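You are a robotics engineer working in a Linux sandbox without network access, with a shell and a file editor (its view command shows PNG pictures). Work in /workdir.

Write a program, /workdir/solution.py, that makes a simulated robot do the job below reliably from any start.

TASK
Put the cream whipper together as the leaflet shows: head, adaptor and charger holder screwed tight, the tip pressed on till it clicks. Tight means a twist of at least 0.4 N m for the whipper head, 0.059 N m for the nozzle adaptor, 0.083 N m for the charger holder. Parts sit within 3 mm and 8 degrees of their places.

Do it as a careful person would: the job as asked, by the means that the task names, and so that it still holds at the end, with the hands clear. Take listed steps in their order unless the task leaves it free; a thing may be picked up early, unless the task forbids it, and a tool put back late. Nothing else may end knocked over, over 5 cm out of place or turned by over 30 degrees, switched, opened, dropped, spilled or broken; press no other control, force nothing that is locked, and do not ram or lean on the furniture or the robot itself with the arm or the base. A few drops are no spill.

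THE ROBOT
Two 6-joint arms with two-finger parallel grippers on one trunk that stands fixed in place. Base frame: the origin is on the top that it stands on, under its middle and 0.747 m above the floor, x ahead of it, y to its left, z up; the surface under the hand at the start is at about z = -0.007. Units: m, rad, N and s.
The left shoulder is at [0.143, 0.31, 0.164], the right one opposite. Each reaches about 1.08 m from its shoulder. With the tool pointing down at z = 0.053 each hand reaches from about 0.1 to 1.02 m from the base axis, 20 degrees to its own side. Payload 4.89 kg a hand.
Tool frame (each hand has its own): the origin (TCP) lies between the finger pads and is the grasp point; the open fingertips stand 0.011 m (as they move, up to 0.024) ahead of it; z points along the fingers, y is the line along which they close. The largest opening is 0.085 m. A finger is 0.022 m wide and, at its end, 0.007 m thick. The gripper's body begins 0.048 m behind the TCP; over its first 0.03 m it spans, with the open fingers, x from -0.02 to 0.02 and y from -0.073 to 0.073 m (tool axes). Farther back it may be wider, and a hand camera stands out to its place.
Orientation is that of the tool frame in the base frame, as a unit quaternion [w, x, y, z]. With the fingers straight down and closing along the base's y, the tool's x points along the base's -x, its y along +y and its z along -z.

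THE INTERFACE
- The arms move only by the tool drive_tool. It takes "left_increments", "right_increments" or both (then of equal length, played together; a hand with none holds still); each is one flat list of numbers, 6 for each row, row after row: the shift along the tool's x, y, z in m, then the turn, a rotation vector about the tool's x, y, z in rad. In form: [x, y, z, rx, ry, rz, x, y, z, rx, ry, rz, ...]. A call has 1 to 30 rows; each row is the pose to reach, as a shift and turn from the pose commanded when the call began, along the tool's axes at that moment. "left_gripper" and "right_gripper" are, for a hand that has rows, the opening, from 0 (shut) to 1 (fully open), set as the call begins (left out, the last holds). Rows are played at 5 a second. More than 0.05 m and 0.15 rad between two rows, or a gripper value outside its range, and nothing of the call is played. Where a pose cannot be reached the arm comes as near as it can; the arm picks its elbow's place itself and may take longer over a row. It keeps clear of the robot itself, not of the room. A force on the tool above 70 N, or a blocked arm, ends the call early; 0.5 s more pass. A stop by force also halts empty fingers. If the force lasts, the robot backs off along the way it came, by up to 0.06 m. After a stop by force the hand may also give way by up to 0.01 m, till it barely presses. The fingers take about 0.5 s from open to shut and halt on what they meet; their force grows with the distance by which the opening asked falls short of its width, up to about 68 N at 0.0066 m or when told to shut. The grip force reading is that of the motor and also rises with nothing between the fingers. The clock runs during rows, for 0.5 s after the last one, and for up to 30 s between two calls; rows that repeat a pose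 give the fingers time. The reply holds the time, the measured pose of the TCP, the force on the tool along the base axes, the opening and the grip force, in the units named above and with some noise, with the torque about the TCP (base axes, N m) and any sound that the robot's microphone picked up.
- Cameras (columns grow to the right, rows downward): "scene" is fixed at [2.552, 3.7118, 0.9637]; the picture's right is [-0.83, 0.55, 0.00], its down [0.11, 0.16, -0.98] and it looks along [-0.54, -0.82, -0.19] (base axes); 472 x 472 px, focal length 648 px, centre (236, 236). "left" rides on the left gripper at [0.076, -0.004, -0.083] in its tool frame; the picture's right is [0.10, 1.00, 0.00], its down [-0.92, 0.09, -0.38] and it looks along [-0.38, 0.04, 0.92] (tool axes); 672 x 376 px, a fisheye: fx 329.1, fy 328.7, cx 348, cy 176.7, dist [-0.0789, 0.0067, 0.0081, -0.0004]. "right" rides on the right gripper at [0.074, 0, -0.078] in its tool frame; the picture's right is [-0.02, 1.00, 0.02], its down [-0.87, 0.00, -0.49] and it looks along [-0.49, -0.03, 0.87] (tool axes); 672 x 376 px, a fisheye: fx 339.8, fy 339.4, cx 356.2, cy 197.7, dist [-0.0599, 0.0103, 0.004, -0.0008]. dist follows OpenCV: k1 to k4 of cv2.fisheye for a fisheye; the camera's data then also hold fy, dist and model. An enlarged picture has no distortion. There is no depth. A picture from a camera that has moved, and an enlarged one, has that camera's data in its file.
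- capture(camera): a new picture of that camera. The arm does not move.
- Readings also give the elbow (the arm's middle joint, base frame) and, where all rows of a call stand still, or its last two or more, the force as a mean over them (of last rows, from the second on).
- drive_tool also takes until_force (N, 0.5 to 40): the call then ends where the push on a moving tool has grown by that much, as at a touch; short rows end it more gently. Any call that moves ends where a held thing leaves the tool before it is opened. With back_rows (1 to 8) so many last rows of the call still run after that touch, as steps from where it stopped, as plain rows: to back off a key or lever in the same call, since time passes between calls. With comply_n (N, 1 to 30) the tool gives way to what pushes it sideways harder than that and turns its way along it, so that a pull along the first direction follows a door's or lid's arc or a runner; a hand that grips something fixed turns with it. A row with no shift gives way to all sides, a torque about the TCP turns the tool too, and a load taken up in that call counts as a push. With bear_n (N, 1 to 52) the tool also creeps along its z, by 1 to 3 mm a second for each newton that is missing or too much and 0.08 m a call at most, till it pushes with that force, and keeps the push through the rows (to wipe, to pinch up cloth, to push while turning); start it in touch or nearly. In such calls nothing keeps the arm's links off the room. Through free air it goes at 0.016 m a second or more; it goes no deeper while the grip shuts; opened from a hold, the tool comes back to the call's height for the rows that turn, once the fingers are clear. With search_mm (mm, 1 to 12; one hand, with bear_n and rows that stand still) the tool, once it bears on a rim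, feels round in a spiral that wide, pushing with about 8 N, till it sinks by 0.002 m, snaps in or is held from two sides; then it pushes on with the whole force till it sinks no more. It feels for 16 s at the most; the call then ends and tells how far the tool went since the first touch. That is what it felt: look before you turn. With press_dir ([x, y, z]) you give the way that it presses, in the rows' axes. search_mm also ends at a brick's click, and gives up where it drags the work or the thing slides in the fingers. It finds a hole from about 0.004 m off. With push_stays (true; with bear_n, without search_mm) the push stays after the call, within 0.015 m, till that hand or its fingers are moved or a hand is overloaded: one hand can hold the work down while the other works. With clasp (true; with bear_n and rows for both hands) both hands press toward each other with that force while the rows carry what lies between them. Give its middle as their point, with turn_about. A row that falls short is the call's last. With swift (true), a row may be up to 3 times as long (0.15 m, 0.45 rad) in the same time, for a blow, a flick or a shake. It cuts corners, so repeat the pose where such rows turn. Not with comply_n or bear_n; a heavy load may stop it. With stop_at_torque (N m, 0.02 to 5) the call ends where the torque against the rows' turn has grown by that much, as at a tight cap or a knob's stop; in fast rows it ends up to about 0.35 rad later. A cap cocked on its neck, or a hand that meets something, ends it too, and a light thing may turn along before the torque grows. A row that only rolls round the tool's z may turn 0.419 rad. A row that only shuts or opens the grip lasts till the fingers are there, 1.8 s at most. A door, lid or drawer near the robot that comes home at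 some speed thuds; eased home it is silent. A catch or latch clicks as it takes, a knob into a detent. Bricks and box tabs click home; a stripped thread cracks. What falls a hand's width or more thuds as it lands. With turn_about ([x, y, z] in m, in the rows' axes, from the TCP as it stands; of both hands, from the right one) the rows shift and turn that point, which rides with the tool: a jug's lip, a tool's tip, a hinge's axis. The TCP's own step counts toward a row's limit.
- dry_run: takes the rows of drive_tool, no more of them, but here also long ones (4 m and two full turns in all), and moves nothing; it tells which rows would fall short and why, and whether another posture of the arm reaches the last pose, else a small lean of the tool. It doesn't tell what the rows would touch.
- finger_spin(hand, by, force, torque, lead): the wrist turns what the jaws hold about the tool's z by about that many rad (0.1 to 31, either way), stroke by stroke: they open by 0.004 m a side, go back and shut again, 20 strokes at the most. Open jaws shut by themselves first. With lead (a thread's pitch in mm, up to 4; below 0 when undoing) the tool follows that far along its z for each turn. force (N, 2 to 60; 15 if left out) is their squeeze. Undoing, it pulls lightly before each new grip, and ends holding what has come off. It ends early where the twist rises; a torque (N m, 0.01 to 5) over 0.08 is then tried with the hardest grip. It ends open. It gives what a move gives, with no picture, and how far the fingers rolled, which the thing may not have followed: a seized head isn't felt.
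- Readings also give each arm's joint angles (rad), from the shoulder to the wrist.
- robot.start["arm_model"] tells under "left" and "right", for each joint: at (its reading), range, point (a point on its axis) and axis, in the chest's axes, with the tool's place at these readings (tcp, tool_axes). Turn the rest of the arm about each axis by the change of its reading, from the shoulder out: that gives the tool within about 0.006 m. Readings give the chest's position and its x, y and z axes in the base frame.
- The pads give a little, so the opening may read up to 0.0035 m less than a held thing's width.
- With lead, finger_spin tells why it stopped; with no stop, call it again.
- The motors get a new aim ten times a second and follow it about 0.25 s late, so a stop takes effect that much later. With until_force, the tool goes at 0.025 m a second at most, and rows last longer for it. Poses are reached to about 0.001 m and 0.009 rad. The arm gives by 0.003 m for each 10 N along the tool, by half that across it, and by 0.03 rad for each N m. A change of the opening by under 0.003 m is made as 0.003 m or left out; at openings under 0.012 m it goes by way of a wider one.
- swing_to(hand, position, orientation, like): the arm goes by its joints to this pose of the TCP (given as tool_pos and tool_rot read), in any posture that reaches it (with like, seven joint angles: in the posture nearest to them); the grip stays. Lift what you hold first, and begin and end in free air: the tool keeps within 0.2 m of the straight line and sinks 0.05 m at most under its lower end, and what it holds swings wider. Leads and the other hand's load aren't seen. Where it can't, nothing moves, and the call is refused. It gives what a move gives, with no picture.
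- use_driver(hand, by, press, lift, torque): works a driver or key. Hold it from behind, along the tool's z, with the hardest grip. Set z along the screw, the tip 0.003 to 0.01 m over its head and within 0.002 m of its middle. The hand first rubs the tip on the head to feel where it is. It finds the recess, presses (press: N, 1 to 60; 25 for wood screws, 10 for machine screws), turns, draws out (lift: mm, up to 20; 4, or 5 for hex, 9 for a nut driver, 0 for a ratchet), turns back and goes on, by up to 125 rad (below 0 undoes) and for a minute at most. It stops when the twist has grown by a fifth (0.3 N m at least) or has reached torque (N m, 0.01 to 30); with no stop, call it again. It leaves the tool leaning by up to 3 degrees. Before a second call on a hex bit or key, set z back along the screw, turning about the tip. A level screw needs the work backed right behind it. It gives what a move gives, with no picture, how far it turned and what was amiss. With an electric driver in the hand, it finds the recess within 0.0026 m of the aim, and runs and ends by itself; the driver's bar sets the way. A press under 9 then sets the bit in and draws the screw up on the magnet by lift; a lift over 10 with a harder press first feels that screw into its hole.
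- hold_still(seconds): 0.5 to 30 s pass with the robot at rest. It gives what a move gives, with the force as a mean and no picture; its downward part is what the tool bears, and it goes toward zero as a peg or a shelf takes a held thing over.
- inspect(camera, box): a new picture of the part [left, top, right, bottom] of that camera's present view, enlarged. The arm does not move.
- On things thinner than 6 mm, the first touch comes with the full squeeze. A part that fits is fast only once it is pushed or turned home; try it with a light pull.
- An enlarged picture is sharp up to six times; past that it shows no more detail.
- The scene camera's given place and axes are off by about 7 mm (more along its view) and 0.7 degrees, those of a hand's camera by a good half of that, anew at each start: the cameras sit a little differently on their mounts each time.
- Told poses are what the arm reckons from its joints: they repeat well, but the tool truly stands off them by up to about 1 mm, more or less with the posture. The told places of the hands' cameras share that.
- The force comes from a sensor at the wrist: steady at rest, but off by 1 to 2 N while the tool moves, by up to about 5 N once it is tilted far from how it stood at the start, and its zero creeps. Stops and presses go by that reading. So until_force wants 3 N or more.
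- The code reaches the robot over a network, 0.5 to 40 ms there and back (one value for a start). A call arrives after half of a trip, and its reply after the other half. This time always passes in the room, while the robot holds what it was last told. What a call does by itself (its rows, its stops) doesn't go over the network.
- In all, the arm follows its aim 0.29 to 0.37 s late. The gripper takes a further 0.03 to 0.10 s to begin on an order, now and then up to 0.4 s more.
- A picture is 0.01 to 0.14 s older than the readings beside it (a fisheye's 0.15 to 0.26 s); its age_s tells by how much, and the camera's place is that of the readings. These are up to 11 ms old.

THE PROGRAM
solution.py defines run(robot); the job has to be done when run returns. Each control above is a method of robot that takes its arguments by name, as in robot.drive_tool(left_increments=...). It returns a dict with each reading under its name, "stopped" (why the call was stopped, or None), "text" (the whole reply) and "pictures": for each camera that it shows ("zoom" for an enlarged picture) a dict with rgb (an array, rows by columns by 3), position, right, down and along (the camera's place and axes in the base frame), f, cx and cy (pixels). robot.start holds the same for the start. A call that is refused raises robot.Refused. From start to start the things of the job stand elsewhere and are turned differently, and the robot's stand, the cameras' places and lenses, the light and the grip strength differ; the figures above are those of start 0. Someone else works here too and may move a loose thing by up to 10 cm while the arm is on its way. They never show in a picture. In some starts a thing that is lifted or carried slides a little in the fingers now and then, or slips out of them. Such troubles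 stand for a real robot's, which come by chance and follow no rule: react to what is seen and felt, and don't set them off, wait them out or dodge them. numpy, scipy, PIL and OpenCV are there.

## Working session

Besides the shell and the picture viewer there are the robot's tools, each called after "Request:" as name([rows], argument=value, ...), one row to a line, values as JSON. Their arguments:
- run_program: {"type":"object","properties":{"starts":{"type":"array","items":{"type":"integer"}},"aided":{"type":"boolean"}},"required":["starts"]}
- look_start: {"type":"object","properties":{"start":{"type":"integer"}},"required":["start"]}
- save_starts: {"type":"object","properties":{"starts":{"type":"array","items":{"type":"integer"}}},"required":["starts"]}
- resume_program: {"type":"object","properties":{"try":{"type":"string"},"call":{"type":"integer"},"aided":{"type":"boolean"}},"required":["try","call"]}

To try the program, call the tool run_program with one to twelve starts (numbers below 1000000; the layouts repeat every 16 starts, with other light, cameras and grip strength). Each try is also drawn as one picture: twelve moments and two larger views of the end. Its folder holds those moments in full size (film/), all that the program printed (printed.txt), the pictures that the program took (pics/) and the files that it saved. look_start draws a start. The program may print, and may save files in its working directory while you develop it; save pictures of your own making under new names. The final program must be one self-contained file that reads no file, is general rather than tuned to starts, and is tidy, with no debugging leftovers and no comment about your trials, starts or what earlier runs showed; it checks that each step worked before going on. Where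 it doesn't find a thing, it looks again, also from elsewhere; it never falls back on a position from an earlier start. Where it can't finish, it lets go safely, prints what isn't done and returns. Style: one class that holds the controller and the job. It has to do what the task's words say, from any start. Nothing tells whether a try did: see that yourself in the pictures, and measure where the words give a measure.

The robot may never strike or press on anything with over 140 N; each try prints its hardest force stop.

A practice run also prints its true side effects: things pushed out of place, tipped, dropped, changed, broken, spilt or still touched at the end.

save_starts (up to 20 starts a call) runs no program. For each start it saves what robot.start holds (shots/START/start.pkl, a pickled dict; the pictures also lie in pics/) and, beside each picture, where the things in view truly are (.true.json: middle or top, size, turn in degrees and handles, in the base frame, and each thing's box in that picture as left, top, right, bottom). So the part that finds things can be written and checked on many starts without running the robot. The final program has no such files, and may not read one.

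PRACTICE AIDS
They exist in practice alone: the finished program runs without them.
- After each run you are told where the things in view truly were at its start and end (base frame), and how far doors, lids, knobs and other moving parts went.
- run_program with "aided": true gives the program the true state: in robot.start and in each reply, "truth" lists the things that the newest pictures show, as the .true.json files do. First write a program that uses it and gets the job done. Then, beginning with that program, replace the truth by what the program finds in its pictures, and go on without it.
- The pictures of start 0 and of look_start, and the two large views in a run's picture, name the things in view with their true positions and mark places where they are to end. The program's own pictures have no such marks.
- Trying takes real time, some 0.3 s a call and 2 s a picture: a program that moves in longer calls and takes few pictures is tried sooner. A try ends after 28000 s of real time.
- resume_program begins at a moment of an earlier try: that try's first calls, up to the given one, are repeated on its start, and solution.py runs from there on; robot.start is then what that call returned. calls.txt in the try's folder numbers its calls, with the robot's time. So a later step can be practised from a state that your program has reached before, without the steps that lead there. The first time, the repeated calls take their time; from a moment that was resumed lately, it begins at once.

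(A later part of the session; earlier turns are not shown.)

```bash
cd /workdir; cat src/40_handle.py
```

```text
    # ------------------------------------------------------------------ choosing grips and places

    def room(self, hand, frames, balls, opening, closed=None):
        return self.clearance(hand, self.solve(hand, frames), balls, opening, closed, table_slack=0.01)

    def grips(self, name):
        """Tool frames that take a part as it lies, the kind of each grip, and how good it is."""
        frame, axis = self.parts[name], self.parts[name][:3, 2]
        lowest, first, last = np.array(GRIPS[name]) * MM * self.scale
        radius = self.radius(name)
        tip = self.fingertip(2 * radius)
        kinds = grid(np.radians(np.arange(0, 360, 15)), np.linspace(lowest, last, 5))
        kind, roll = grid(np.arange(len(kinds)), np.radians(np.arange(0, 360, 15))).T
        kind, roll = kind.astype(int), roll[:, None]
        lean, height = kinds[kind, :1], kinds[kind, 1:]
        level = frame[:3, 0] if abs(axis[2]) > 0.7 else unit(np.cross(axis, UP))
        across = np.cos(roll) * level + np.sin(roll) * np.cross(axis, level)
        inward = np.cross(axis, across)
        along = np.sin(lean) * inward - np.cos(lean) * axis
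        front = frame[:3, 3] + height * axis + 9 * MM * np.sin(lean) * inward
        keep = (along[:, 2] < -0.33) & (np.abs(across[:, 2]) < (0.72 if name == "head" else 0.3))
        if name == "head":
            keep &= np.abs(across @ frame[:3, 1]) < 0.75
        tools, kind = pose(front - tip * along, along, np.cross(across, along))[keep], kind[keep]
        corners = grid([-0.011, 0.011], [-radius - 0.016, radius + 0.016], [tip])
        bottom = (tools[:, 2, :3] @ corners.T).min(1) + tools[:, 2, 3]
        tools = shifted(tools, UP * np.maximum(self.lowest_point(name, frame) + 1.5 * MM - bottom, 0)[:, None])

        def in_tools(points):
            return np.einsum("nji,nkj->nki", tools[:, :3, :3], points - tools[:, None, :3, 3])

        line = in_tools(placed(frame, np.linspace(first, last, 30)[:, None] * UP))
        depth = tip - line[..., 2] - 6 * MM * np.abs(tools[:, 2, 1:2])
        on_pad = (np.abs(line[..., 0]) < 0.011) & (depth > MM) & (depth < 0.037)
        contact = on_pad.mean(1) * (last - first)
        balls = self.part_balls(name, frame)
        local = in_tools(balls[:, :3])
        on_palm = np.any((np.abs(local[..., 0]) < 0.02 + balls[:, 3]) & (local[..., 2] - balls[:, 3] < -0.046), 1)
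        merit = (np.minimum(contact / min(last - first, 0.018), 1) - 0.5 * (1 + tools[:, 2, 2])
                 - np.abs(tools[:, 2, 1]) + 0.3 * np.minimum(tools[:, :3, 0] @ axis, 0))
        if name == "head":
            merit -= 0.3 * np.abs(tools[:, :3, 1] @ frame[:3, 1])
        keep = (contact > min(5 * MM, 0.4 * (last - first))) & ~on_palm
        return tools[keep], kind[keep], merit[keep]

    def end_grips(self, name):
        """As grips, but with the fingers on the two ends of a lying part: for where there is no room beside it."""
        frame, axis = self.parts[name], self.parts[name][:3, 2]
        kinds = grid(np.radians(np.arange(-45, 46, 15)), np.arange(-8, 9, 4) * MM)
        kind, sign = grid(np.arange(len(kinds)), (1, -1)).T
        lean, offset = kinds[kind.astype(int)].T
        side = unit(np.cross(axis, UP))
        along = np.outer(np.sin(lean), side) - np.outer(np.cos(lean), np.cross(side, axis))
        centre = self.middle(name, frame) + offset[:, None] * np.cross(axis, along)
        bottom = self.lowest_point(name, frame) + 1.5 * MM + 0.011 * np.abs(np.sin(lean)) + 0.03 * abs(axis[2])
        depth = (centre[:, 2] - bottom) / np.cos(lean)
        origin = centre + (depth - self.fingertip(self.length(name)))[:, None] * along
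        tools, keep = pose(origin, along, np.cross(np.outer(sign, axis), along)), depth > 2 * MM
        return tools[keep], kind[keep], (-2 - np.abs(lean) - 60 * np.abs(offset))[keep]

    def lengthwise(self, name, tool):
        return abs(tool[:3, 1] @ self.parts[name][:3, 2]) > 0.7

    def span(self, name, tool):
        """How wide a part is between the fingers."""
        return self.length(name) if self.lengthwise(name, tool) else 2 * self.radius(name)

    def lowest_point(self, name, frame):
        heights = []
        for solid, local in self.solids(name):
            axis, foot = frame[:3, :3] @ local[:3, 2], placed(frame, local[:3, 3] * MM * self.scale)
            heights.append(foot[2] + np.min(self.profile(solid) @ [-np.hypot(*axis[:2]), axis[2]]))
        return min(heights)

    def free_grips(self, hand, name, balls, by_ends=False):
        """Of each kind of grip the best one for which there is room, best first: (score, kind, tool frame)."""
        tools, kinds, merit = self.end_grips(name) if by_ends else self.grips(name)
        width = self.length(name) if by_ends else 2 * self.radius(name)
        room = np.minimum(self.room(hand, tools, balls, width + JAW_PLAY, width),
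                          self.room(hand, shifted(tools, UP * self.hover(name)), balls, width + 2 * JAW_PLAY))
        roll = np.abs(np.nan_to_num(self.solve(hand, tools)[:, 5]))
        score = merit + np.minimum(room, 0.01) * 100 - 0.05 * roll + self.random.normal(size=len(tools)) * self.variety
        best = {}
        for i in np.argsort(-score):
            if room[i] > 0.001:
                best.setdefault(kinds[i], (score[i], kinds[i], tools[i]))
        return list(best.values())

    @staticmethod
    def hover(name):
        """How far above its grip the hand waits to look at a part."""
        return 0.07 if name in ("bottle", "head") else 0.05

    def seat(self, name, stage):
        """Where a part's foot is when it can first touch (stage 0), rests by itself (1) or is home (2)."""
        base, offset, *heights = SEATS[name]
        frame = self.parts[base] if base in self.fitted else pose(self.seat(base, 2))
        return placed(frame, np.array([offset, 0, heights[stage]]) * MM * self.scale)

    def on_seat(self, name):
        frame = self.parts[name]
        miss = frame[:3, 3] - self.seat(name, 1)
        upright, aside, above = (0.87, 6, 11) if name == "gasket" else (0.985, 3, 8)
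        return frame[2, 2] > upright and np.hypot(*miss[:2]) < aside * MM and -15 * MM < miss[2] < above * MM

    def choose_place(self, hand, name, grip, q, other_arm, least_room):
        """The best frame in which a hand, coming from q, holds a part on its seat: (score, frame)."""
        balls = np.vstack([self.surroundings([name]), other_arm])
        at_seat = np.vstack([self.surroundings([name, "bottle", "gasket"]), other_arm])
        places = pose(self.seat(name, 1), UP, heading(np.radians(np.arange(0, 360, 10)))) @ np.linalg.inv(grip)
        lowest = shifted(places, UP * 4 * MM * (name == "piston"))
        lift, width = self.seat(name, 0) - self.seat(name, 1) + UP * 0.02, 2 * self.radius(name)
        room = np.minimum(self.room(hand, lowest, at_seat, width + JAW_PLAY, width),
                          self.room(hand, shifted(places, lift), balls, width + JAW_PLAY))
        apart = self.room(hand, places, other_arm, width + JAW_PLAY)
        there = self.solve(hand, places)
        effort = np.abs(there - q).max(1) + np.abs(there[:, 4] - np.pi / 2)
        if name == "head":
            effort += 4 * np.maximum(3 - self.roll_left(hand, there), 0)
        score = 100 * np.minimum(room - 0.01, 0) + 50 * np.minimum(apart - 0.035, 0) - 0.08 * effort
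        score = np.where(room > least_room, score, -np.inf)
        return score.max(), places[np.argmax(score)]

    def choose_pick(self, hand, name, other_arm):
        """The best grip with which a hand can take a part straight to its seat, or None."""
        best, chosen = -np.inf, None
        for score, kind, pick in self.free_grips(hand, name, np.vstack([self.surroundings([name]), other_arm])):
            if score > best + 0.1 and (kind == 0 or name not in ("gasket", "head")):
                grip = np.linalg.inv(pick) @ self.parts[name]
                score += self.choose_place(hand, name, grip, self.solve(hand, pick), other_arm, 1.5 * MM)[0]
                if score > best:
                    best, chosen = score, pick
        return chosen

    def free_spots(self, balls, stagger=(0, 0)):
        """Points on the table, and how much room there is round each."""
        spots = grid(np.arange(0.1, 0.7, SPACING), np.arange(-0.56, 0.57, SPACING), [self.table])
        spots[:, :2] += np.multiply(stagger, SPACING)
        balls = np.vstack([MAST, balls])
        low = balls[balls[:, 2] < self.table + 0.3]
        room = [(np.linalg.norm(spots[:, None, :2] - low[:, :2], axis=2) - low[:, 3]).min(1),
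                self.on_map(self.edge_distance, spots) - 0.04]
        return spots, np.min(room + [distance - spots @ normal for normal, distance in self.walls], 0)

    def handy_spots(self, name):
        """Roomy points on the table, near both arms, from which the working hand can take a part any way round."""
        balls = np.vstack([self.surroundings([name]), self.helping_arm()])
        spots, room = self.free_spots(balls)
        stretch = np.max([np.abs(from_shoulder(hand, spots) - 0.58) for hand in HANDS], 0)
        merit = np.minimum(room, 0.1) - 0.2 * np.maximum(stretch, 0.08)
        merit += self.random.normal(size=len(spots)) * (0.005 + 0.03 * self.variety)
        if self.hold is not None:
            for index in np.nonzero(room > 0.035)[0]:
                if self.room_to_turn(self.worker, spots[index] + UP * 0.06, 0.1, balls, 0.05) > 0.003:
                    merit[index] += 0.15
        return spots[np.argsort(-merit)[:8]]

    def can_raise(self, name, frames):
        """Whether the working hand can lean in over the top end of a part that lies in each of the frames."""
        tools = pose(frames[:, :3, 3] + UP * 0.015, -0.8 * frames[:, :3, 2] - 0.6 * UP, (0.01, 0, 1))
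        tools = shifted(tools, frames[:, :3, 2] * self.length(name))
        balls = np.vstack([self.surroundings([name]), self.helping_arm()])
        return self.room(self.worker, tools, balls, 2 * self.radius(name) + JAW_PLAY) > 0.005

    def footprint(self, name, frame):
        """The point under a part's middle at the height at which it rests."""
        return np.r_[self.middle(name, frame)[:2], self.lowest_point(name, frame)]

    def ways_down(self, name, pick):
        """The ways to turn a gripped part before it is put down: (cost, motion)."""
        if self.lengthwise(name, pick):
            return [(4, np.eye(4))]
        tilts = np.append(np.radians(TILTS[name]), np.arccos(np.clip(self.parts[name][2, 2], -1, 1)))
        upright = np.linalg.inv(self.gripped(name, pick))
        found = [(rank + 3 * (tilt > 1.5 and rank > 0), motion(turn=(0, angle, 0)) @ upright)
                 for rank, tilt in enumerate(tilts) for angle in {tilt, -tilt}]
        return [(cost, turn) for cost, turn in found if (turn @ pick)[2, 2] < 0.01]

    def choose_stand(self, hand, name, pick, turn, spots, balls):
        """The best frame in which to put a part down at one of the spots, once it is turned: (score, frame)."""
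        spot, bearing = grid(np.arange(len(spots)), np.radians(np.arange(0, 360, 20))).T
        turn = shifted(turn, -self.footprint(name, turn @ self.parts[name]))
        moves = pose(spots[spot.astype(int)], UP, heading(bearing)) @ turn
        frames, places, width = moves @ self.parts[name], moves @ pick, self.span(name, pick)
        there = self.solve(hand, places)
        room = np.minimum(self.clearance(hand, there, balls, width + JAW_PLAY, width, table_slack=0.002),
                          self.room(hand, shifted(places, UP * self.hover(name)), balls, width + JAW_PLAY))
        start = self.joints(hand) if self.held[hand] else self.solve(hand, pick)
        effort = np.abs(there - start).max(1) + np.abs(there[:, 4] - np.pi / 2)
        score = np.where(room > 0.001, 100 * np.minimum(room - 0.01, 0) - 0.08 * effort, -np.inf)
        if abs(frames[0, 2, 2]) < 0.3 and name != "gasket" and self.hold is not None:
            score -= 1.5 * ~self.can_raise(name, frames)
        return score.max(), frames[np.argmax(score)]

    def close_round(self, name):
        """A part's surroundings, set back where it lies within their margin; after setbacks, by more or by less."""
        balls, own = self.surroundings([name]), self.part_balls(name, self.parts[name])
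        gaps = (cdist(balls[:, :3], own[:, :3]) - own[:, 3]).min(1) - balls[:, 3]
        if gaps.min() < 5 * MM:
            near = gaps < 0.05
            away = unit((balls[near].mean(0) - own.mean(0)) * [1, 1, 0, 0])
            balls[near] += away * (max(-gaps.min(), 0) + self.random.normal(0.004, 0.012) * self.variety)
        return balls

    def choose_move(self, name, spots, hands):
        """The best way to put a part down at one of the spots, as near upright as can be: (hand, pick, its frame)."""
        frame = self.parts[name]
        best, chosen = -np.inf, None
        for hand in hands:
            balls = np.vstack([self.close_round(name), self.standing_by(OTHER[hand], frame[:3, 3])])
            grips = self.free_grips(hand, name, balls)
            if abs(frame[2, 2]) < 0.3 and name not in ("bottle", "head"):
                grips += self.free_grips(hand, name, balls, by_ends=True)
            favour = self.random.normal() * 3 * self.variety
            options = [(score + favour - cost, pick, turn) for score, _, pick in grips
                       for cost, turn in self.ways_down(name, pick)]
            for score, pick, turn in sorted(options, key=lambda option: -option[0]):
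                if score < best + 0.1:
                    break
                ease, stand = self.choose_stand(hand, name, pick, turn, spots, balls)
                if score + ease > best:
                    best, chosen = score + ease, (hand, pick, stand)
        return chosen

    def crest(self, name, bias):
        """Of the highest points of a part, the one nearest to their middle plus a bias."""
        ring, skin = heading(np.arange(36) * np.pi / 18), []
        for solid, local in self.solids(name):
            section = np.linspace(PROFILES[solid][:-1], PROFILES[solid][1:], 9).reshape(-1, 1, 2)
            skin.append(placed(local, section[..., :1] * ring + section[..., 1:] * UP).reshape(-1, 3))
        skin = placed(self.parts[name], np.vstack(skin) * MM * self.scale)
        top = skin[skin[:, 2] > skin[:, 2].max() - 0.4 * MM]
        return top[np.argmin(np.linalg.norm(top - top.mean(0) - bias, axis=1))]

    def way_out(self, name):
        """The shift that best frees a part, in two pieces: one by which it slides and one by which it rolls."""
        own, feet = self.part_balls(name, self.parts[name]), [SHOULDER * MIRROR[hand] * [1, 1, 0] for hand in HANDS]
        others = np.vstack([self.close_round(name), MAST] + [beads(foot, foot + UP * 0.1, 0.12) for foot in feet])
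        ways, side = heading(np.arange(24) * np.pi / 12) * 0.04, np.cross(self.parts[name][:3, 2], UP)
        slides, rolls = ways - np.outer(ways @ side, side), np.outer(np.clip(ways @ side, -0.014, 0.014), side)
        gaps = np.array([[(cdist(own[:, :3] + shift * part, others[:, :3]) - own[:, 3:] - others[:, 3]).min()
                          for part in (0.2, 0.5, 1, 2)] for shift in slides + rolls])
        merit = gaps.sum(1) + 10 * np.minimum(gaps, 0).sum(1) + self.random.normal(size=24) * 0.02 * self.variety
        merit += 4 * np.minimum(self.on_map(self.edge_distance, own[0, :3] + 3 * ways), 0.05)
        return slides[np.argmax(merit)], rolls[np.argmax(merit)]

    def choose_drag(self, name):
        """The best way to draw a part into the open with the fingertips on its top: (hand, tool frame, shift).

        Only level fingertips can roll it; from under their edge it would shoot back.
        """
        slide, roll = self.way_out(name)
        lean, bearing, turn = grid([0, 0.35, 0.7, 1.0], np.arange(12) * np.pi / 6, np.arange(12) * np.pi / 6)[132:].T
        tools = pose(self.crest(name, 0.04 * slide), heading(bearing) * np.tan(lean)[:, None] - UP, heading(turn))
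        slope, shifts = tools[:, 2, :2], slide + np.outer(lean == 0, roll)
        corners = np.column_stack([-np.sign(slope) * (np.abs(slope) > 0.1) * [0.011, 0.007],
                                   np.full(len(tools), self.fingertip(0.0))])
        tools = shifted(tools, -np.einsum("nij,nj->ni", tools[:, :3, :3], corners))
        merit = 100 * np.minimum(np.linalg.norm(shifts, axis=1), 0.014) - np.abs(slope) @ [1, 2]
        best, chosen = -np.inf, None
        for hand in self.free_hands():
            balls = np.vstack([self.close_round(name), self.standing_by(OTHER[hand], self.parts[name][:3, 3])])
            room = np.min([self.room(hand, shifted(tools, offset), balls, 0.0)
                           for offset in (0, shifts / 2, shifts, UP * 0.03, shifts + UP * 0.03)], 0)
            score = np.where(room > 0, merit + 100 * np.minimum(room, 0.005), -np.inf)
            score += self.random.normal(size=len(tools)) * 0.5 * self.variety
            if score.max() > best:
                best, chosen = score.max(), (hand, tools[np.argmax(score)], shifts[np.argmax(score)])
        return chosen

    def gripped(self, name, tool):
        """A part's frame, turned about its axis so that y is the line along which the fingers close."""
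        frame = self.parts[name]
        return pose(frame[:3, 3], frame[:3, 2], np.cross(tool[:3, 1], frame[:3, 2]))

    def holds(self, hand, sites, loose, stagger):
        """Postures in which an arm can steady the bottle at one of the sites: (merit, the site's index, joints)."""
        balls = np.vstack([self.surroundings(self.fitted), self.standing_by(OTHER[hand])])
        index, bearing, flip = grid(np.arange(len(sites)), np.radians(12 * (np.arange(30) + stagger)), (1, -1)).T
        index, along = index.astype(int), heading(bearing)
        frames = pose(sites[index] + UP * HOLD_HEIGHT - along * HOLD_SHORT, along, UP)
        q, before = self.solve(hand, frames, flip), self.solve(hand, shifted(frames, -along * STAND_OFF), flip)
        room = np.minimum(self.clearance(hand, q, balls, OPEN, 2 * self.radius("bottle")),
                          self.clearance(hand, before, balls, OPEN))
        index, along, q, room = (values[room > 0.006] for values in (index, along, q, room))
        limbs = [(sites[index], sites[index] - 0.3 * along)] + [link[:2] for link in self.skeleton(hand, q)[1]]
        apart = np.min([plan_distance(loose, a, b) for a, b in limbs], 0)
        merit = (50 * np.minimum(room, 0.014) + 6 * np.minimum(apart - 0.17, 0).sum(1)
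                 - np.abs(from_shoulder(OTHER[hand], sites[index]) - 0.55)
                 - 30 * np.maximum(0.32 - from_shoulder(OTHER[hand], sites[index]), 0)
                 - 3 * np.maximum(from_shoulder(hand, sites[index]) - 0.7, 0)
                 + 0.3 * np.abs(np.sin(q[:, 4])) + self.random.normal(size=len(q)) * self.variety)
        return zip(merit, index, q)

    def room_to_turn(self, hand, point, rise, balls, opening):
        """The room that a hand has while it points down and turns round, at a point and a little way above it."""
        outward = unit((point - SHOULDER * MIRROR[hand]) * [1, 1, 0])
        points = np.array([point - 0.02 * outward, point + 0.03 * outward + rise * UP])
        q = self.solve(hand, pose(points[:, None], -UP, heading(np.radians(np.arange(0, 360, 15)))))
        q = q[~np.isnan(q[:, 0])]
        return self.clearance(hand, q, balls, opening).min() if len(q) >= 42 else -1.0

    def before_hold(self, hand, hold):
        """The posture from which a hand goes straight on to its hold on the bottle."""
        return self.straight_line(hand, hold, -self.skeleton(hand, hold)[0][0, :3, 2] * STAND_OFF)[-1]

    def choose_site(self):
        """Chooses the helping hand, where the bottle is to stand, and how it is steadied there."""
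        best = self.weigh_sites(np.zeros(3), -np.inf)
        for good_enough in np.linspace(-3, -6, 24):
            if best < good_enough:
                best = self.weigh_sites(self.random.random(3), best)
        return best > -np.inf

    def weigh_sites(self, stagger, best):
        """Tries to better a merit on a grid of sites and bearings that is staggered by parts of its steps."""
        bottle = self.parts["bottle"]
        names = [name for name in self.parts if name not in self.fitted]
        loose = np.reshape([self.middle(name, self.parts[name]) for name in names], (-1, 3))
        spots, room = self.free_spots(self.surroundings(self.fitted), stagger[:2])
        here = np.r_[bottle[:2, 3], self.table]
        sites = np.vstack([here, spots[(room > 0.06) & (len(self.fitted) == 1)]])
        moved = (np.arange(len(sites)) > 0) | (bottle[2, 2] < 0.99)
        cramped = np.maximum(0.15 - cdist(sites, np.vstack([self.leaflet, MAST])[:, :3]).min(1), 0)
        cost = 0.8 * moved + np.linalg.norm(sites - here, axis=1) + 8 * cramped
        options, out_of_reach = [], {}
        for hand in HANDS:
            out_of_reach[hand] = sum(not self.free_grips(OTHER[hand], name, self.surroundings([name]))
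                                     for name in names)
            options += [(merit - cost[index] - out_of_reach[hand], hand, index, q)
                        for merit, index, q in self.holds(hand, sites, loose, stagger[2])]
        weighed = []
        for merit, hand, index, q in sorted(options, key=lambda option: -option[0]):
            if merit <= best or len(weighed) >= 12:
                break
            if any(hand == earlier and np.abs(q - other).max() < 0.3 for earlier, other in weighed):
                continue
            arm = self.arm_balls(hand, q, 2 * self.radius("bottle"))
            top = sites[index] + UP * 0.138 * self.scale
            if (self.room_to_turn(OTHER[hand], top, 0.15, self.surroundings(self.fitted), OPEN) < 0.01
                    or self.room_to_turn(OTHER[hand], top + UP * 0.015, 0.135, arm, 0.075) < 0.002):
                continue
            weighed.append((hand, q))
            if moved[index] and not self.choose_move("bottle", sites[[index]], HANDS):
                continue
            self.note("bottle", pose(sites[index]) if moved[index] else bottle)
            merit += out_of_reach[hand] - sum(self.choose_pick(OTHER[hand], name, arm) is None for name in names)
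            balls = np.vstack([self.surroundings(), self.standing_by(OTHER[hand])])
            self.note("bottle", bottle)
            if merit > best and self.plan(hand, self.parking(hand), self.before_hold(hand, q), balls) is not None:
                best, self.helper, self.worker, self.site, self.hold = merit, hand, OTHER[hand], sites[index], q
        return best
```

```bash
cd /workdir; cat src/45_act.py
```

```text
    # ------------------------------------------------------------------ taking and putting down

    def grasp(self, hand, name, carried=False):
        """Shuts the jaws on a part and checks that it is between them."""
        self.set_jaws(hand, 0)
        tool, width = self.tool(hand), self.width(hand)
        wanted, across = self.span(name, tool), not self.lengthwise(name, tool)
        if not (0.2 * wanted if name == "gasket" else wanted - 5 * MM) < width < wanted + 3 * MM:
            self.set_jaws(hand, max(width, wanted) + JAW_PLAY)
            self.forget(name)
            raise RuntimeError(f"the {name} is not between the fingers")
        frame = np.linalg.inv(tool) @ (self.gripped(name, tool) if name == "gasket" and across else self.parts[name])
        if carried and across:
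            frame = pose(frame[:3, 3] * [1, 0, 1], frame[:3, 2] * [1, 0, 1], frame[:3, 0])
        self.held[hand] = SimpleNamespace(name=name, frame=frame, width=width, span=wanted, pick=tool, carried=carried,
                                          squash=width / wanted if name == "gasket" and across else 1.0)

    def lost(self, hand):
        return abs(self.width(hand) - self.held[hand].width) > 4 * MM

    def release(self, hand):
        """Opens the jaws and lifts them clear of the part."""
        name, frame = self.held[hand].name, self.tool(hand) @ self.held[hand].frame
        self.set_jaws(hand, self.held[hand].span + JAW_PLAY)
        self.held[hand] = None
        self.note(name, frame)
        if not self.withdraw(hand, UP * self.hover(name)):
            self.withdraw(hand, -0.04 * self.tool(hand)[:3, 2])

    def measure_grip(self, hand):
        """Sees how a carried part sits in the fingers; gives how far its foot is from where it was thought to be."""
        grip = self.held[hand]
        view = self.zoom_on(hand, grip.name, self.tool(hand) @ grip.frame)
        if self.lost(hand):
            raise RuntimeError(f"the {grip.name} has left the fingers")
        before, pivot = view.tool @ grip.frame, view.tool @ motion(UP * 0.015)
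        spread = np.array([MM, 0.4 * MM, MM, 0.01, 0.05, 0.03 if grip.name == "head" else 0.01, 0])
        fit = self.fit_part([view], grip.name, before, pivot, spread, grip.squash)
        slid = self.fit_part([view], grip.name, before, pivot, spread * [3, 1, 3, 1, 3, 1, 0], grip.squash)
        if slid.quality > max(1.2 * fit.quality, 1.8 * LEAST_FIT[grip.name]):
            fit = slid
        if fit.quality < LEAST_FIT[grip.name]:
            raise RuntimeError(f"the {grip.name} can't be made out in the fingers")
        grip.frame = np.linalg.inv(view.tool) @ fit.frame
        return np.linalg.norm((fit.frame - before)[:3, 3])

    def take(self, hand, name, pick):
        width, grip = self.span(name, pick), np.linalg.inv(self.parts[name]) @ pick
        self.park(OTHER[hand], self.parts[name][:3, 3])
        self.set_jaws(hand, width + 2 * JAW_PLAY)
        self.go(hand, shifted(pick, UP * self.hover(name)))
        self.sight(hand, name)
        pick = self.parts[name] @ grip
        self.set_jaws(hand, width + JAW_PLAY)
        self.align(hand, shifted(pick, UP * (self.hover(name) - 0.012)), 0.7 * MM)
        self.lower(hand, (self.tool(hand) - pick)[2, 3], 0.025, until_force=6)
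        if (self.tool(hand) - pick)[2, 3] > 3 * MM:
            self.forget(name)
            raise RuntimeError(f"the fingers met something above the {name}")
        self.grasp(hand, name, carried=True)
        self.lower(hand, -self.hover(name))
        self.measure_grip(hand)

    def put_down(self, hand, frame):
        """Puts the carried part down on the table in a given frame, by feel alone if it can't be made out."""
        grip = self.held[hand]
        self.go(hand, shifted(frame, UP * 0.03) @ np.linalg.inv(grip.frame))
        with contextlib.suppress(RuntimeError):
            self.measure_grip(hand)
            self.align(hand, shifted(frame, UP * 0.008) @ np.linalg.inv(grip.frame), 2 * MM)
        self.touch(hand, (self.tool(hand) @ grip.frame - frame)[2, 3] + 4 * MM, 0.008)
        self.release(hand)
        self.forget(grip.name)

    def put_aside(self, hand):
        """Puts the carried part down as it lay, at its old place or at another that is free."""
        grip = self.held[hand]
        self.note(grip.name, grip.pick @ grip.frame)
        spots = self.handy_spots(grip.name)
        if self.random.random() > self.variety:
            spots = np.vstack([self.footprint(grip.name, self.parts[grip.name]), spots])
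        score, frame = self.choose_stand(hand, grip.name, grip.pick, np.eye(4), spots, self.obstacles(hand))
        if score == -np.inf:
            raise RuntimeError(f"there is no place to put the {grip.name} down")
        self.put_down(hand, frame)

    def drag(self, name):
        """Draws a part that is hemmed in a little way into the open."""
        choice = self.choose_drag(name)
        if not choice:
            raise RuntimeError(f"no hand gets at the {name}")
        hand, tool, shift = choice
        self.park(OTHER[hand], self.parts[name][:3, 3])
        self.set_jaws(hand, 0)
        self.go(hand, shifted(tool, UP * 0.03))
        self.align(hand, shifted(tool, UP * 0.008), MM)
        if self.touch(hand, 0.014, 0.008):
            way = np.outer(np.linspace(0, 1, 13), shift) - UP * 2 * MM
            self.drive(hand, np.hstack([way @ tool[:3, :3], 0 * way]), until_force=20)
            self.note(name, shifted(self.parts[name], 0.55 * shift))
        self.withdraw(hand, UP * 0.03)
        self.forget(name)

    def relocate(self, name, spots=None):
        """Moves a part to one of the spots, or to where it is easier to take, and finds it there."""
        if spots is None:
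            spots = self.handy_spots(name)
        move = self.choose_move(name, spots, self.free_hands())
        if not move and self.steadied():
            self.let_go()
            move = self.choose_move(name, spots, HANDS)
        if move:
            hand, pick, frame = move
            place = frame @ np.linalg.inv(self.parts[name]) @ pick
            self.take(hand, name, pick)
            self.put_down(hand, pose(frame[:3, 3], frame[:3, 2], (place @ self.held[hand].frame)[:3, 0]))
        else:
            self.drag(name)
        self.locate(name)

    def locate(self, name):
        if name not in self.parts and not self.search(name):
            self.let_go()
            raise RuntimeError(f"the {name} is nowhere to be seen")

    # ------------------------------------------------------------------ steadying the bottle

    def steadied(self):
        return self.helper is not None and self.held[self.helper] is not None and not self.held[self.helper].carried

    def helping_arm(self):
        """Balls that fill the helping arm while it steadies the bottle."""
        if self.hold is None:
            return np.zeros((0, 4))
        return self.arm_balls(self.helper, self.hold, 2 * self.radius("bottle"))

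    def top_part(self):
        return "head" if "head" in self.fitted else "bottle"

    def arrange(self):
        """Sees to it that the bottle stands where one hand can steady it and the other can work on it."""
        def in_place():
            frame = self.parts["bottle"]
            return self.site is not None and frame[2, 2] > 0.99 and np.linalg.norm(frame[:3, 3] - self.site) < 0.008

        self.locate("bottle")
        for _ in range(4):
            if self.steadied() or in_place():
                return
            self.hold = self.site = None
            found = self.choose_site()
            if len(self.fitted) > 1 and not found:
                break
            if not in_place():
                self.relocate("bottle", self.site[None] if found else None)
        raise RuntimeError("the bottle can't be steadied")

    def steady(self):
        if self.steadied():
            return
        hand = self.helper
        self.park(self.worker)
        self.set_jaws(hand, OPEN)
        hold = self.skeleton(hand, self.hold)[0][0]
        self.go(hand, self.before_hold(hand, self.hold))
        hold = shifted(hold, (self.parts["bottle"][:3, 3] - self.site) * [1, 1, 0])
        self.sight(hand, self.top_part())
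        self.align(hand, hold @ motion(-UP * (STAND_OFF - 0.005)), MM)
        try:
            self.align(hand, hold, MM)
            self.grasp(hand, "bottle")
        except RuntimeError:
            self.set_jaws(hand, OPEN)
            self.withdraw(hand, -hold[:3, 2] * STAND_OFF)
            raise

    def let_go(self):
        if self.steadied():
            self.park(self.worker)
            self.set_jaws(self.helper, OPEN)
            self.held[self.helper] = None
            self.withdraw(self.helper, -self.tool(self.helper)[:3, 2] * STAND_OFF)

    # ------------------------------------------------------------------ fitting the parts

    def foot_above(self, hand, stage):
        grip = self.held[hand]
        return (self.tool(hand) @ grip.frame)[2, 3] - self.seat(grip.name, stage)[2]

    def set_on(self, name):
        """Carries the part in the working hand to its seat and lowers it as far as it goes."""
        hand, grip = self.worker, self.held[self.worker]
        for _ in range(4):
            score, place = self.choose_place(hand, name, grip.frame, self.joints(hand), self.helping_arm(), -MM)
            if score == -np.inf:
                raise RuntimeError(f"the {name} can't be set on in this grip")
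            self.go(hand, shifted(place, self.seat(name, 0) - self.seat(name, 1) + UP * 0.02), low=True)
            if self.measure_grip(hand) < 2 * MM:
                break
        frame = pose(self.seat(name, 0) + UP * 0.005, UP, (self.tool(hand) @ grip.frame)[:3, 0])
        self.align(hand, frame @ np.linalg.inv(grip.frame))
        self.touch(hand, self.foot_above(hand, 2) + 2 * MM)
        if name == "tip":
            self.press(hand, 26)
        if self.foot_above(hand, 1) > {"gasket": 4, "adaptor": 8, "holder": 8}.get(name, 2) * MM:
            self.press(hand, {"piston": 20, "tip": 36}.get(name, 10), search_mm=3)
        if self.lost(hand) or self.foot_above(hand, 0) > {"gasket": 2, "tip": -1.5}.get(name, -1) * MM:
            raise RuntimeError(f"the {name} did not go on")
        grip.carried = False
        self.note(name, self.tool(hand) @ grip.frame)

    def summit(self, name):
        """The way from a part's foot to the middle of its top; of the head, to the top of its valve port."""
        if name == "head":
            return self.parts[name][:3, 0] * PORTS["valve port"] * MM * self.scale + UP * self.length("valve port")
        return UP * self.length(name)

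    def come_over(self, name, offset, opening, closed, turning=False):
        """Brings the working hand, pointing down, over a part on the whipper.

        Gives how far it has to go down for the fingertips to be at an offset from the part's foot.
        """
        hand, frame = self.worker, self.parts[name]
        foot = np.r_[self.seat(name, 1)[:2], frame[2, 3]]
        frames = pose(foot + offset + UP * self.fingertip(closed), -UP, heading(np.radians(np.arange(0, 360, 5))))
        q = self.solve(hand, frames)
        room = self.clearance(hand, q, self.obstacles(hand, [name, "bottle", "gasket"]), opening, closed)
        if name == "head" and turning:
            room[np.abs(frames[:, :3, 1] @ frame[:3, 1]) > 0.65] = -1
        ease = self.roll_left(hand, q) if turning else -np.abs(q - self.joints(hand))[:, 5]
        best = np.argmax(100 * np.minimum(room, 0.006) + 0.1 * np.nan_to_num(ease))
        if room[best] < -MM:
            raise RuntimeError(f"there is no room above the {name}")
        drop = (self.summit(name) - offset)[2] + self.radius(name) * np.hypot(*frame[:2, 2]) + 0.008
        self.set_jaws(hand, opening)
        self.go(hand, shifted(frames[best], UP * (drop + 0.014)), low=True)
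        self.align(hand, shifted(frames[best], UP * drop), 0.35 * MM if turning else 0.7 * MM)
        return (self.tool(hand) - frames[best])[2, 3]

    def reach_round(self, name):
        """Puts the open fingers round a part on the whipper from above, with the wrist wound back."""
        hand, width = self.worker, 2 * self.radius(name)
        if self.held[hand]:
            self.release(hand)
        self.parts[name][2, 3] = min(self.parts[name][2, 3], self.seat(name, 1)[2])
        height = (GRIPS[name][0] + 1) * MM * self.scale
        drop = self.come_over(name, UP * height, width + JAW_PLAY, width, turning=True)
        if self.lower(hand, drop, 0.025, until_force=6)["stopped"]:
            self.forget(name)
            raise RuntimeError(f"the fingers met something above the {name}")

    def wind_down(self, name):
        """Screws a part down in long strokes until the twist rises."""
        hand = self.worker
        for _ in range(16):
            if not self.held[hand] or self.roll_left(hand, self.joints(hand)) < 0.5:
                self.reach_round(name)
                self.grasp(hand, name)
            angle = min(self.roll_left(hand, self.joints(hand)), 2.99)
            sink = PITCHES[name] * MM * self.scale * angle / (2 * np.pi)
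            if self.turn(hand, self.seat(name, 1), angle, sink, stop_at_torque=0.3)["stopped"]:
                break
        self.reach_round(name)

    def settle(self, name):
        """Rests a loose sleeve on the rim of its port and lets go, so that it finds the thread by itself."""
        hand = self.worker
        self.reach_round(name)
        centred = self.tool(hand)
        for side in (1, -1, 1, -1):
            self.grasp(hand, name)
            loose = not self.lower(hand, -0.008, 0.012, until_force=6)["stopped"]
            if loose:
                self.align(hand, centred @ motion((side * 2.4 * MM, 0, -0.008)))
                self.touch(hand, 0.009, 0.006)
            self.set_jaws(hand, 2 * self.radius(name) + JAW_PLAY)
            self.held[hand] = None
            self.align(hand, centred)
            if not loose:
                break

    def spin_down(self, name):
        """Spins a light part down between the fingers until the twist rises."""
        hand = self.worker
        (self.settle if name == "holder" else self.reach_round)(name)
        self.grasp(hand, name)
        force, torque = (25, 0.25) if name == "holder" else (15, 0.1)
        lead = PITCHES[name] * self.scale
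        for _ in range(3):
            reply = self.call("finger_spin", hand=hand, by=30, force=force, torque=torque, lead=lead)
            if "stopped" in reply["text"]:
                break
        self.note(name, self.tool(hand) @ self.held[hand].frame)
        self.held[hand] = None
        if self.roll_left(hand, self.joints(hand)) < 0.7:
            self.roll(hand, -1.2)

    def work_free(self, name):
        """Works a part past a stiff spot with short, firm twists, easing off after each, until it turns lightly."""
        hand, opening = self.worker, 2 * self.radius(name) + JAW_PLAY / 2
        self.reach_round(name)
        unloaded, stroke, light = self.twist(hand), 0.15, 0.0
        for _ in range(STROKES):
            if self.roll_left(hand, self.joints(hand)) < 0.5:
                self.set_jaws(hand, opening)
                self.roll(hand, -2.8)
            if self.roll(hand, stroke, opening=0)["stopped"] or light > 1.2:
                break
            twist = self.twist(hand) - unloaded
            light = light + stroke if twist < 0.2 else 0.0
            if not light:
                self.drive(hand, [(0, 0, 0, 0, 0, 0.01), (0, 0, 0, 0, 0, 0.06 * (twist < 0.52) - stroke)], opening)
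                stroke = np.clip(stroke + 0.05 * (0.8 - twist), 0.12, 0.3)
        self.set_jaws(hand, opening)

    def tighten(self, name):
        """Twists the part between the fingers a little at a time, well past tight; gives the twist that it took."""
        hand, twists = self.worker, [0.0]
        self.rest()
        unloaded = self.twist(hand)
        self.grasp(hand, name)
        for _ in range(25):
            self.drive(hand, [(0, 0, 0, 0, 0, 0.02)] * 3)
            twists.append(self.twist(hand) - unloaded)
            if min(twists[-2:]) > max(2 * TWISTS[name], TWISTS[name] + 0.1):
                break
        self.release(hand)
        return sorted(twists)[-2]

    def feel_top(self, name, forces=()):
        """Finds a part's height with the fingertips on its top, after pushing it with each of the forces."""
        hand = self.worker
        opening = 0.03 * self.scale if name == "gasket" else 0.0
        self.come_over(name, self.summit(name), opening, opening)
        to_foot = self.fingertip(opening) - TIP_GIVE * (1 + max(forces, default=0) / 50) + self.summit(name)[2]
        touched = self.touch(hand, self.tool(hand)[2, 3] - to_foot - self.seat(name, 2)[2] + 5 * MM)
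        for force in forces:
            if touched and not (name == "tip" and self.clicked):
                self.press(hand, force, rows=20 if force > 50 else 8)
        foot = np.r_[self.seat(name, 2)[:2], self.tool(hand)[2, 3] - to_foot]
        self.withdraw(hand, UP * 0.04)
        self.note(name, pose(foot, UP, self.parts[name][:3, 0]))
        if not touched:
            self.forget(name)
            raise RuntimeError(f"the {name} is not on its seat")

    def is_home(self, name):
        return self.parts[name][2, 3] - self.seat(name, 2)[2] < 2.6 * MM

    def screw(self, name):
        """Screws a part down as far as it goes and finds out how far that is."""
        (self.wind_down if name == "head" else self.spin_down)(name)
        twist = self.tighten(name)
        if name == "head":
            self.measure(name)
            miss = (self.parts[name][:3, 3] - self.seat(name, 2)) * [1, 1, 0]
            self.note("bottle", shifted(self.parts["bottle"], miss))
        self.feel_top(name)
        if twist < 1.2 * TWISTS[name]:
            raise RuntimeError(f"the {name} is not tight")

    def fasten(self, name):
        """Screws or pushes a part home and checks that it got there."""
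        hand = self.worker
        if name in TWISTS:
            self.screw(name)
            for _ in range(BOUTS):
                if name == "holder" and not self.is_home(name):
                    self.work_free(name)
                    self.screw(name)
        else:
            if self.held[hand]:
                self.release(hand)
            self.feel_top(name, PUSHES[name])
        if not self.is_home(name):
            raise RuntimeError(f"the {name} is not home")
        self.fitted[name] = np.linalg.inv(self.parts["bottle"]) @ self.parts[name]
```

```bash
cd /workdir; cat src/50_job.py; cat src/00_head.py
```

```text
    # ------------------------------------------------------------------ the job

    def calibrate(self, hand):
        """Learns how a camera sits on its hand and how it shows the table; gives its views all round."""
        self.set_jaws(hand, OPEN)
        pads = [self.zoom(hand, placed(self.tool(hand), (0, y, -0.005)), 0.028) for y in (-0.046, 0.046)]
        self.mount[hand] = self.fit_mount(pads)
        views = self.look_round(hand, LOOKOUT * MIRROR[hand])
        tones = []
        for view in views:
            pixels = self.project(view, grid(np.arange(0.1, 0.4, 0.01), np.arange(-0.3, 0.3, 0.01), [self.table]))
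            tones.append(self.sample(view.tone, pixels)[self.sample(view.clear.astype(np.float32), pixels, 0) > 0.9])
        self.table_tone[hand, True] = np.median(np.vstack(tones), 0)
        for view in views:
            self.balance(view)
        below = np.r_[self.tool(hand)[:2, 3], self.table]
        patch = below + grid(*[np.linspace(-0.05, 0.05, 20)] * 2, [0])
        pair = self.zoom(hand, below, 0.1), views[-1]
        close, wide = (self.sample(view.tone, self.project(view, patch)) for view in pair)
        self.table_tone[hand, False] = np.median(close - wide, 0)
        return views

    def feel_table(self, views):
        """Finds the table's height with the fingertips, at a bare spot."""
        spots, room = self.free_spots(self.surroundings())
        room = np.minimum(room, self.on_map(ndimage.distance_transform_edt(self.bare_map(views) > 0.5) * CELL, spots))
        spots = spots[np.argsort(0.1 * np.linalg.norm(spots - (0.35, 0, 0), axis=1) - np.minimum(room, 0.06))[:20]]
        for spot, hand in itertools.product(spots, HANDS):
            q = self.solve(hand, pose(spot + UP * 0.045, -UP, heading(np.arange(12) * np.pi / 6)))
            free = self.clearance(hand, q, np.vstack([self.surroundings(), self.standing_by(OTHER[hand])]), 0.0) > 0.02
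            if free.any():
                self.park(OTHER[hand])
                self.set_jaws(hand, 0)
                self.go(hand, min(q[free], key=lambda posture: np.abs(posture - self.joints(hand)).max()))
                touched = self.touch(hand, 0.04)
                height = self.tool(hand)[2, 3] - self.fingertip(0.0) + TIP_GIVE
                self.withdraw(hand, UP * 0.05)
                if touched:
                    self.table = height
                    return
        raise RuntimeError("the table was not felt")

    def survey(self):
        """Finds the room's fixed things and all the parts."""
        for hand in HANDS:
            self.withdraw(hand, UP * max(LOOKOUT[2] - 0.01 - self.tool(hand)[2, 3], 0))
        for hand in sorted(HANDS, key=lambda hand: -self.tool(hand)[1, 3] * MIRROR[hand][1]):
            self.go(hand, pose(LOOKOUT * MIRROR[hand], -UP, (-1, 0, 0)))
        self.table_tone = {}
        views = [view for hand in HANDS for view in self.calibrate(hand)]
        self.find_table(views)
        self.find_wall(views, self.find_leaflet(views))
        self.rule_out(views, self.leaflet)
        self.parts = {}
        tall = self.sightings("bottle", views)[:2]
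        self.clutter = np.vstack([self.part_balls("bottle", pose(point)) for point in tall])
        self.feel_table(views)
        for name in ("gasket", "piston", "adaptor", "charger", "bottle", "holder", "tip", "head"):
            if name == "bottle":
                self.clutter = self.clutter[:0]
            if self.find(name, self.sightings(name, views)) or self.search(name):
                self.rule_out(views, self.part_balls(name, self.parts[name]))
            elif name in ("gasket", "bottle"):
                raise RuntimeError(f"the {name} is nowhere to be seen")
        self.find_clutter(views)

    def bring(self, name):
        """Takes a part to its seat, by way of another place or attitude if it can't be taken as it lies."""
        for _ in range(4):
            pick = self.choose_pick(self.worker, name, self.helping_arm())
            if pick is not None:
                self.steady()
                self.measure(self.top_part())
                self.take(self.worker, name, pick)
                return self.set_on(name)
            self.relocate(name)
        raise RuntimeError(f"no grip takes the {name} to its seat")

    def add(self, name):
        self.clicked = False
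        self.arrange()
        self.locate(name)
        if not self.on_seat(name):
            self.bring(name)
        elif not self.steadied():
            self.steady()
            self.measure(self.top_part())
        self.fasten(name)

    def lift_clear(self, hand):
        """Raises a hand that is close to something."""
        for _ in range(2):
            room = self.clearance(hand, self.joints(hand), self.surroundings(), load=self.load(hand))[0]
            if room < 0.02 and self.tool(hand)[2, 3] < 0.35:
                self.withdraw(hand, UP * 0.05)

    def recover(self):
        """After a mishap, lifts the working hands clear and puts down what is still carried."""
        self.rest()
        for hand, grip in self.held.items():
            if hand == self.helper and self.steadied():
                continue
            if grip and self.lost(hand):
                self.held[hand] = None
                self.note(grip.name, self.tool(hand) @ grip.frame)
                self.forget(grip.name)
            elif grip and not grip.carried:
                self.release(hand)
            self.lift_clear(hand)
            if self.held[hand]:
                self.put_aside(hand)

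    def start_afresh(self, name):
        """After repeated setbacks, doubts where a part was seen and thinks again about how to hold the bottle."""
        self.let_go()
        self.locate("bottle")
        if name in self.parts and not self.on_seat(name):
            self.forget(name)
            del self.last_seen[name]
        self.locate(name)
        self.choose_site()

    def persist(self, step, *arguments):
        """Tries a step until it has worked, each time a little differently; tells whether it did."""
        for attempt in range(ATTEMPTS):
            self.variety = min(0.06 * attempt, 0.5)
            try:
                if attempt:
                    self.recover()
                if attempt % 4 == 3 and arguments:
                    self.start_afresh(*arguments)
                step(*arguments)
                return True
            except Exception as error:
                self.report(error)
        return False

    @staticmethod
    def report(error):
        print(f"Setback: {error}")

    def clear_away(self):
        self.recover()
        self.let_go()
        for hand in HANDS:
            self.park(hand)

    def give_up(self):
        """Sets down whatever is still held, straight under where it is, and takes the hands off it."""
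        for hand, grip in self.held.items():
            if grip:
                if grip.carried:
                    self.touch(hand, self.lowest_point(grip.name, self.tool(hand) @ grip.frame) - self.table, 0.025)
                self.set_jaws(hand, grip.span + JAW_PLAY)
                self.held[hand] = None
                self.withdraw(hand, -self.tool(hand)[:3, 2] * STAND_OFF)

    def assemble(self):
        if self.persist(self.survey):
            all(self.persist(self.add, name) for name in PARTS[1:])
        if not self.persist(self.clear_away):
            self.give_up()
        missing = [name for name in PARTS if name not in self.fitted]
        print(f"Not done: {', '.join(missing)} not fitted." if missing else "The whipper is put together.")


def run(robot):
    WhipperAssembler(robot).assemble()
"""Puts a cream whipper together with two arms: one steadies the bottle, the other fits the parts."""
import contextlib
import functools
import itertools
from types import SimpleNamespace

import cv2
import numpy as np
from scipy import ndimage
from scipy.sparse.csgraph import dijkstra
from scipy.spatial.distance import cdist
from scipy.spatial.transform import Rotation

MM = 0.001
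UP = np.array([0.0, 0.0, 1.0])
HANDS = ("left", "right")
OTHER = {"left": "right", "right": "left"}

# The right arm; the left one is its mirror image.
MIRROR = {"left": np.array([1.0, -1.0, 1.0]), "right": np.ones(3)}
SHOULDER = np.array([0.06, -0.42, 0.164])
UPPER_ARM, FOREARM, WRIST_SIDE, WRIST_LINK, HAND_LENGTH = 0.425, 0.392, 0.134, 0.1, 0.2423
THICKEST = 0.062
JOINT_LOW = np.array([-1.6, -1.5, 0.25, -1.05, 0.3, -2.98])
JOINT_HIGH = np.array([2.3, 1.85, 2.78, 4.65, 2.84, 2.98])
JOINT_WEIGHT = np.array([1, 1, 1, 0.5, 0.5, 0.3])
OPEN = 0.085
JAW_PLAY = 0.012
TIP_GIVE = 0.7 * MM
STAND_OFF = 0.055
RIM_HEIGHT = 0.1
HOLD_HEIGHT, HOLD_SHORT = 0.072, 0.012
MIDDLE = np.array([0.35, 0.0, 0.0])
LOOKOUT = np.array([0.24, -0.15, 0.38])
SPACING = 0.035
PICTURE = np.array([672, 376])
ATTEMPTS = 16
STROKES, BOUTS = 70, 5

# The cells of the maps that are made of the table.
CELL = 0.004
MAP = np.dstack(np.meshgrid(np.arange(-0.5, 0.9, CELL), np.arange(-0.84, 0.84, CELL), [0.0], indexing="ij"))

# Half sections of the round things, upright as they go on the whipper: (radius, height) in mm.
# All sizes share one scale, which is measured.
PROFILES = {
    "bottle": [(0, 0), (28.5, 0), (28.5, 95), (27.6, 101), (22, 107.5), (22, 122), (19.2, 122), (19.2, 20), (0, 20)],
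    "gasket": [(14.03, 0), (17.6, 0), (18.3, 6.5), (22, 6.5), (22, 9.4), (14.03, 9.4)],
    "head": [(23, 0), (27.1, 0), (27.1, 23.5), (24.9, 26.5), (0, 26.5), (0, 18), (23, 18)],
    "piston": [(0, 0), (2.9, 0), (3.65, 0.9), (3.65, 10), (5.72, 10), (5.72, 20.7), (4.9, 21.7), (1.85, 21.7),
               (1.85, 19), (0, 19)],
    "adaptor": [(6.9, 0), (8.7, 0), (9.5, 0.9), (9.5, 28.1), (8.7, 29), (4.05, 29), (4.05, 37.2), (3.3, 38), (2, 38),
                (2, 26), (6.9, 26)],
    "charger": [(0, 0), (3.3, 0), (3.95, 0.7), (3.95, 11.3), (6.7, 15), (8.45, 20), (8.45, 51.5), (7.3, 56.2),
                (4, 59.9), (0, 61)],
    "holder": [(9.8, 0), (12.3, 0), (12.3, 28.5), (12, 30), (12, 64), (11.1, 68.7), (10.65, 69.3), (6.8, 72), (0, 72),
               (0, 66), (9.6, 62)],
    "tip": [(5.2, 0), (7.55, 0), (7.55, 13.3), (6.8, 17), (8, 24.7), (7.65, 31), (5.2, 39.6), (3.6, 39.6), (4.2, 1.2)],
    "valve port": [(0, 26), (6.2, 26), (6.2, 37), (5.67, 39.65), (4.8, 39.65), (4.1, 38), (4.1, 28), (0, 28)],
    "gas port": [(0, 26), (9, 26), (9, 35), (8.3, 37.8), (5.9, 37.8), (4.4, 35.8), (4.4, 27), (0, 27)],
    "lever": [(0, 0), (3.8, 0), (3.8, 15.5), (0, 15.5)],
}
PARTS = ("bottle", "gasket", "head", "piston", "adaptor", "charger", "holder", "tip")
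PORTS = {"valve port": -16.05, "gas port": 15.05}
LEVER = np.array([(0, 13, 28.5), (0, 28, 29.5), (0, 40.5, 21), (0, 47.3, 5.3)])

# How much of a part's outline must be found for it to count as seen, and by what factor for that to be sure.
LEAST_FIT = dict.fromkeys(PARTS, 0.125) | {"bottle": 0.17, "gasket": 0.2, "head": 0.14}
SURE = 1.7

# Heights on a part in mm: the lowest that the fingertips may come, and the band that the pads can hold.
GRIPS = {"bottle": (77, 70, 96), "gasket": (4.3, 3, 9.4), "head": (6, 0, 23.5), "piston": (13, 10, 20.7),
         "adaptor": (13, 1, 28), "charger": (34, 20, 51.5), "holder": (44, 30, 64), "tip": (17, 20, 33)}

# What a part goes on, and in mm from that: its axis' offset, and the heights of its foot where it
# can first touch, where it rests by itself, and where it is home.
SEATS = {"gasket": ("bottle", 0, 122, 120, 115.5), "head": ("bottle", 0, 125, 119, 110.4),
         "piston": ("head", -16.05, 39.7, 29.6, 29.6), "adaptor": ("head", -16.05, 51.3, 32.5, 26),
         "charger": ("head", 15.05, 37.8, 25.6, 25.6), "holder": ("head", 15.05, 86.6, 34, 26.2),
         "tip": ("head", -16.05, 64, 60, 55)}

# Of the parts that are screwed on, the thread's pitch in mm and the twist in N m that counts as tight.
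PITCHES = {"head": 2.45, "adaptor": 2.0, "holder": 2.0}
TWISTS = {"head": 0.4, "adaptor": 0.059, "holder": 0.083}

# The forces in N with which the other parts are pushed home, one after the other.
PUSHES = {"gasket": (32, 50), "piston": (32, 50), "charger": (10,), "tip": (32, 50, 52)}

# How far from upright, in degrees, a part may be put down on the table, the best first.
TILTS = dict.fromkeys(PARTS, (0, 90)) | {"gasket": (0, 30, 60, 75, 85), "head": (0, 20, 40, 90)}


def unit(v):
    return np.asarray(v, float) / np.linalg.norm(v, axis=-1, keepdims=True)


def heading(angle):
    return np.stack([np.cos(angle), np.sin(angle), np.zeros_like(angle, dtype=float)], -1)


def pose(position, z=UP, x=(1.0, 0.0, 0.0)):
    """Frames at a position with the given z axis and an x axis as near to x as can be."""
    position, z, x = np.broadcast_arrays(np.asarray(position, float), unit(z), np.asarray(x, float))
    y = unit(np.cross(z, x))
    frames = np.zeros(z.shape[:-1] + (4, 4))
    frames[..., :3, :] = np.stack([np.cross(y, z), y, z, position], -1)
    frames[..., 3, 3] = 1
    return frames


def motion(shift=(0, 0, 0), turn=(0, 0, 0)):
    frame = np.eye(4)
    frame[:3, :3] = Rotation.from_rotvec(turn).as_matrix()
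    frame[:3, 3] = shift
    return frame


def step_between(a, b):
    """The shift and turn that lead from frame a to frame b, along the axes of a."""
    change = np.linalg.inv(a) @ b
    return np.concatenate([change[..., :3, 3], Rotation.from_matrix(change[..., :3, :3]).as_rotvec()], -1)


def shifted(frame, shift):
    frame = frame.copy()
    frame[..., :3, 3] += shift
    return frame


def placed(frame, points):
    return np.asarray(points, float) @ frame[:3, :3].T + frame[:3, 3]


def seen_from(frame, points):
    return (np.asarray(points, float) - frame[:3, 3]) @ frame[:3, :3]


def grid(*axes):
    return np.stack(np.meshgrid(*axes, indexing="ij"), -1).reshape(-1, len(axes)).astype(float)


def plan_distance(points, a, b):
    """Seen from above, how far points are from each of the lines from a to b."""
    offsets, spans = (points - a[:, None])[..., :2], (b - a)[:, None, :2]
    part = np.clip(np.sum(offsets * spans, 2) / (np.sum(spans * spans, 2) + 1e-12), 0, 1)
    return np.linalg.norm(offsets - part[..., None] * spans, axis=2)


def from_shoulder(hand, points):
    """Seen from above, how far points are from an arm's shoulder."""
    return np.linalg.norm((points - SHOULDER * MIRROR[hand])[..., :2], axis=-1)


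def beads(a, b, radius):
    """Balls (x, y, z, radius) that fill a rod from a to b."""
    count = int(np.linalg.norm(np.subtract(b, a)) / radius * 1.5) + 2
    return np.column_stack([np.linspace(a, b, count), np.full(count, radius)])
```

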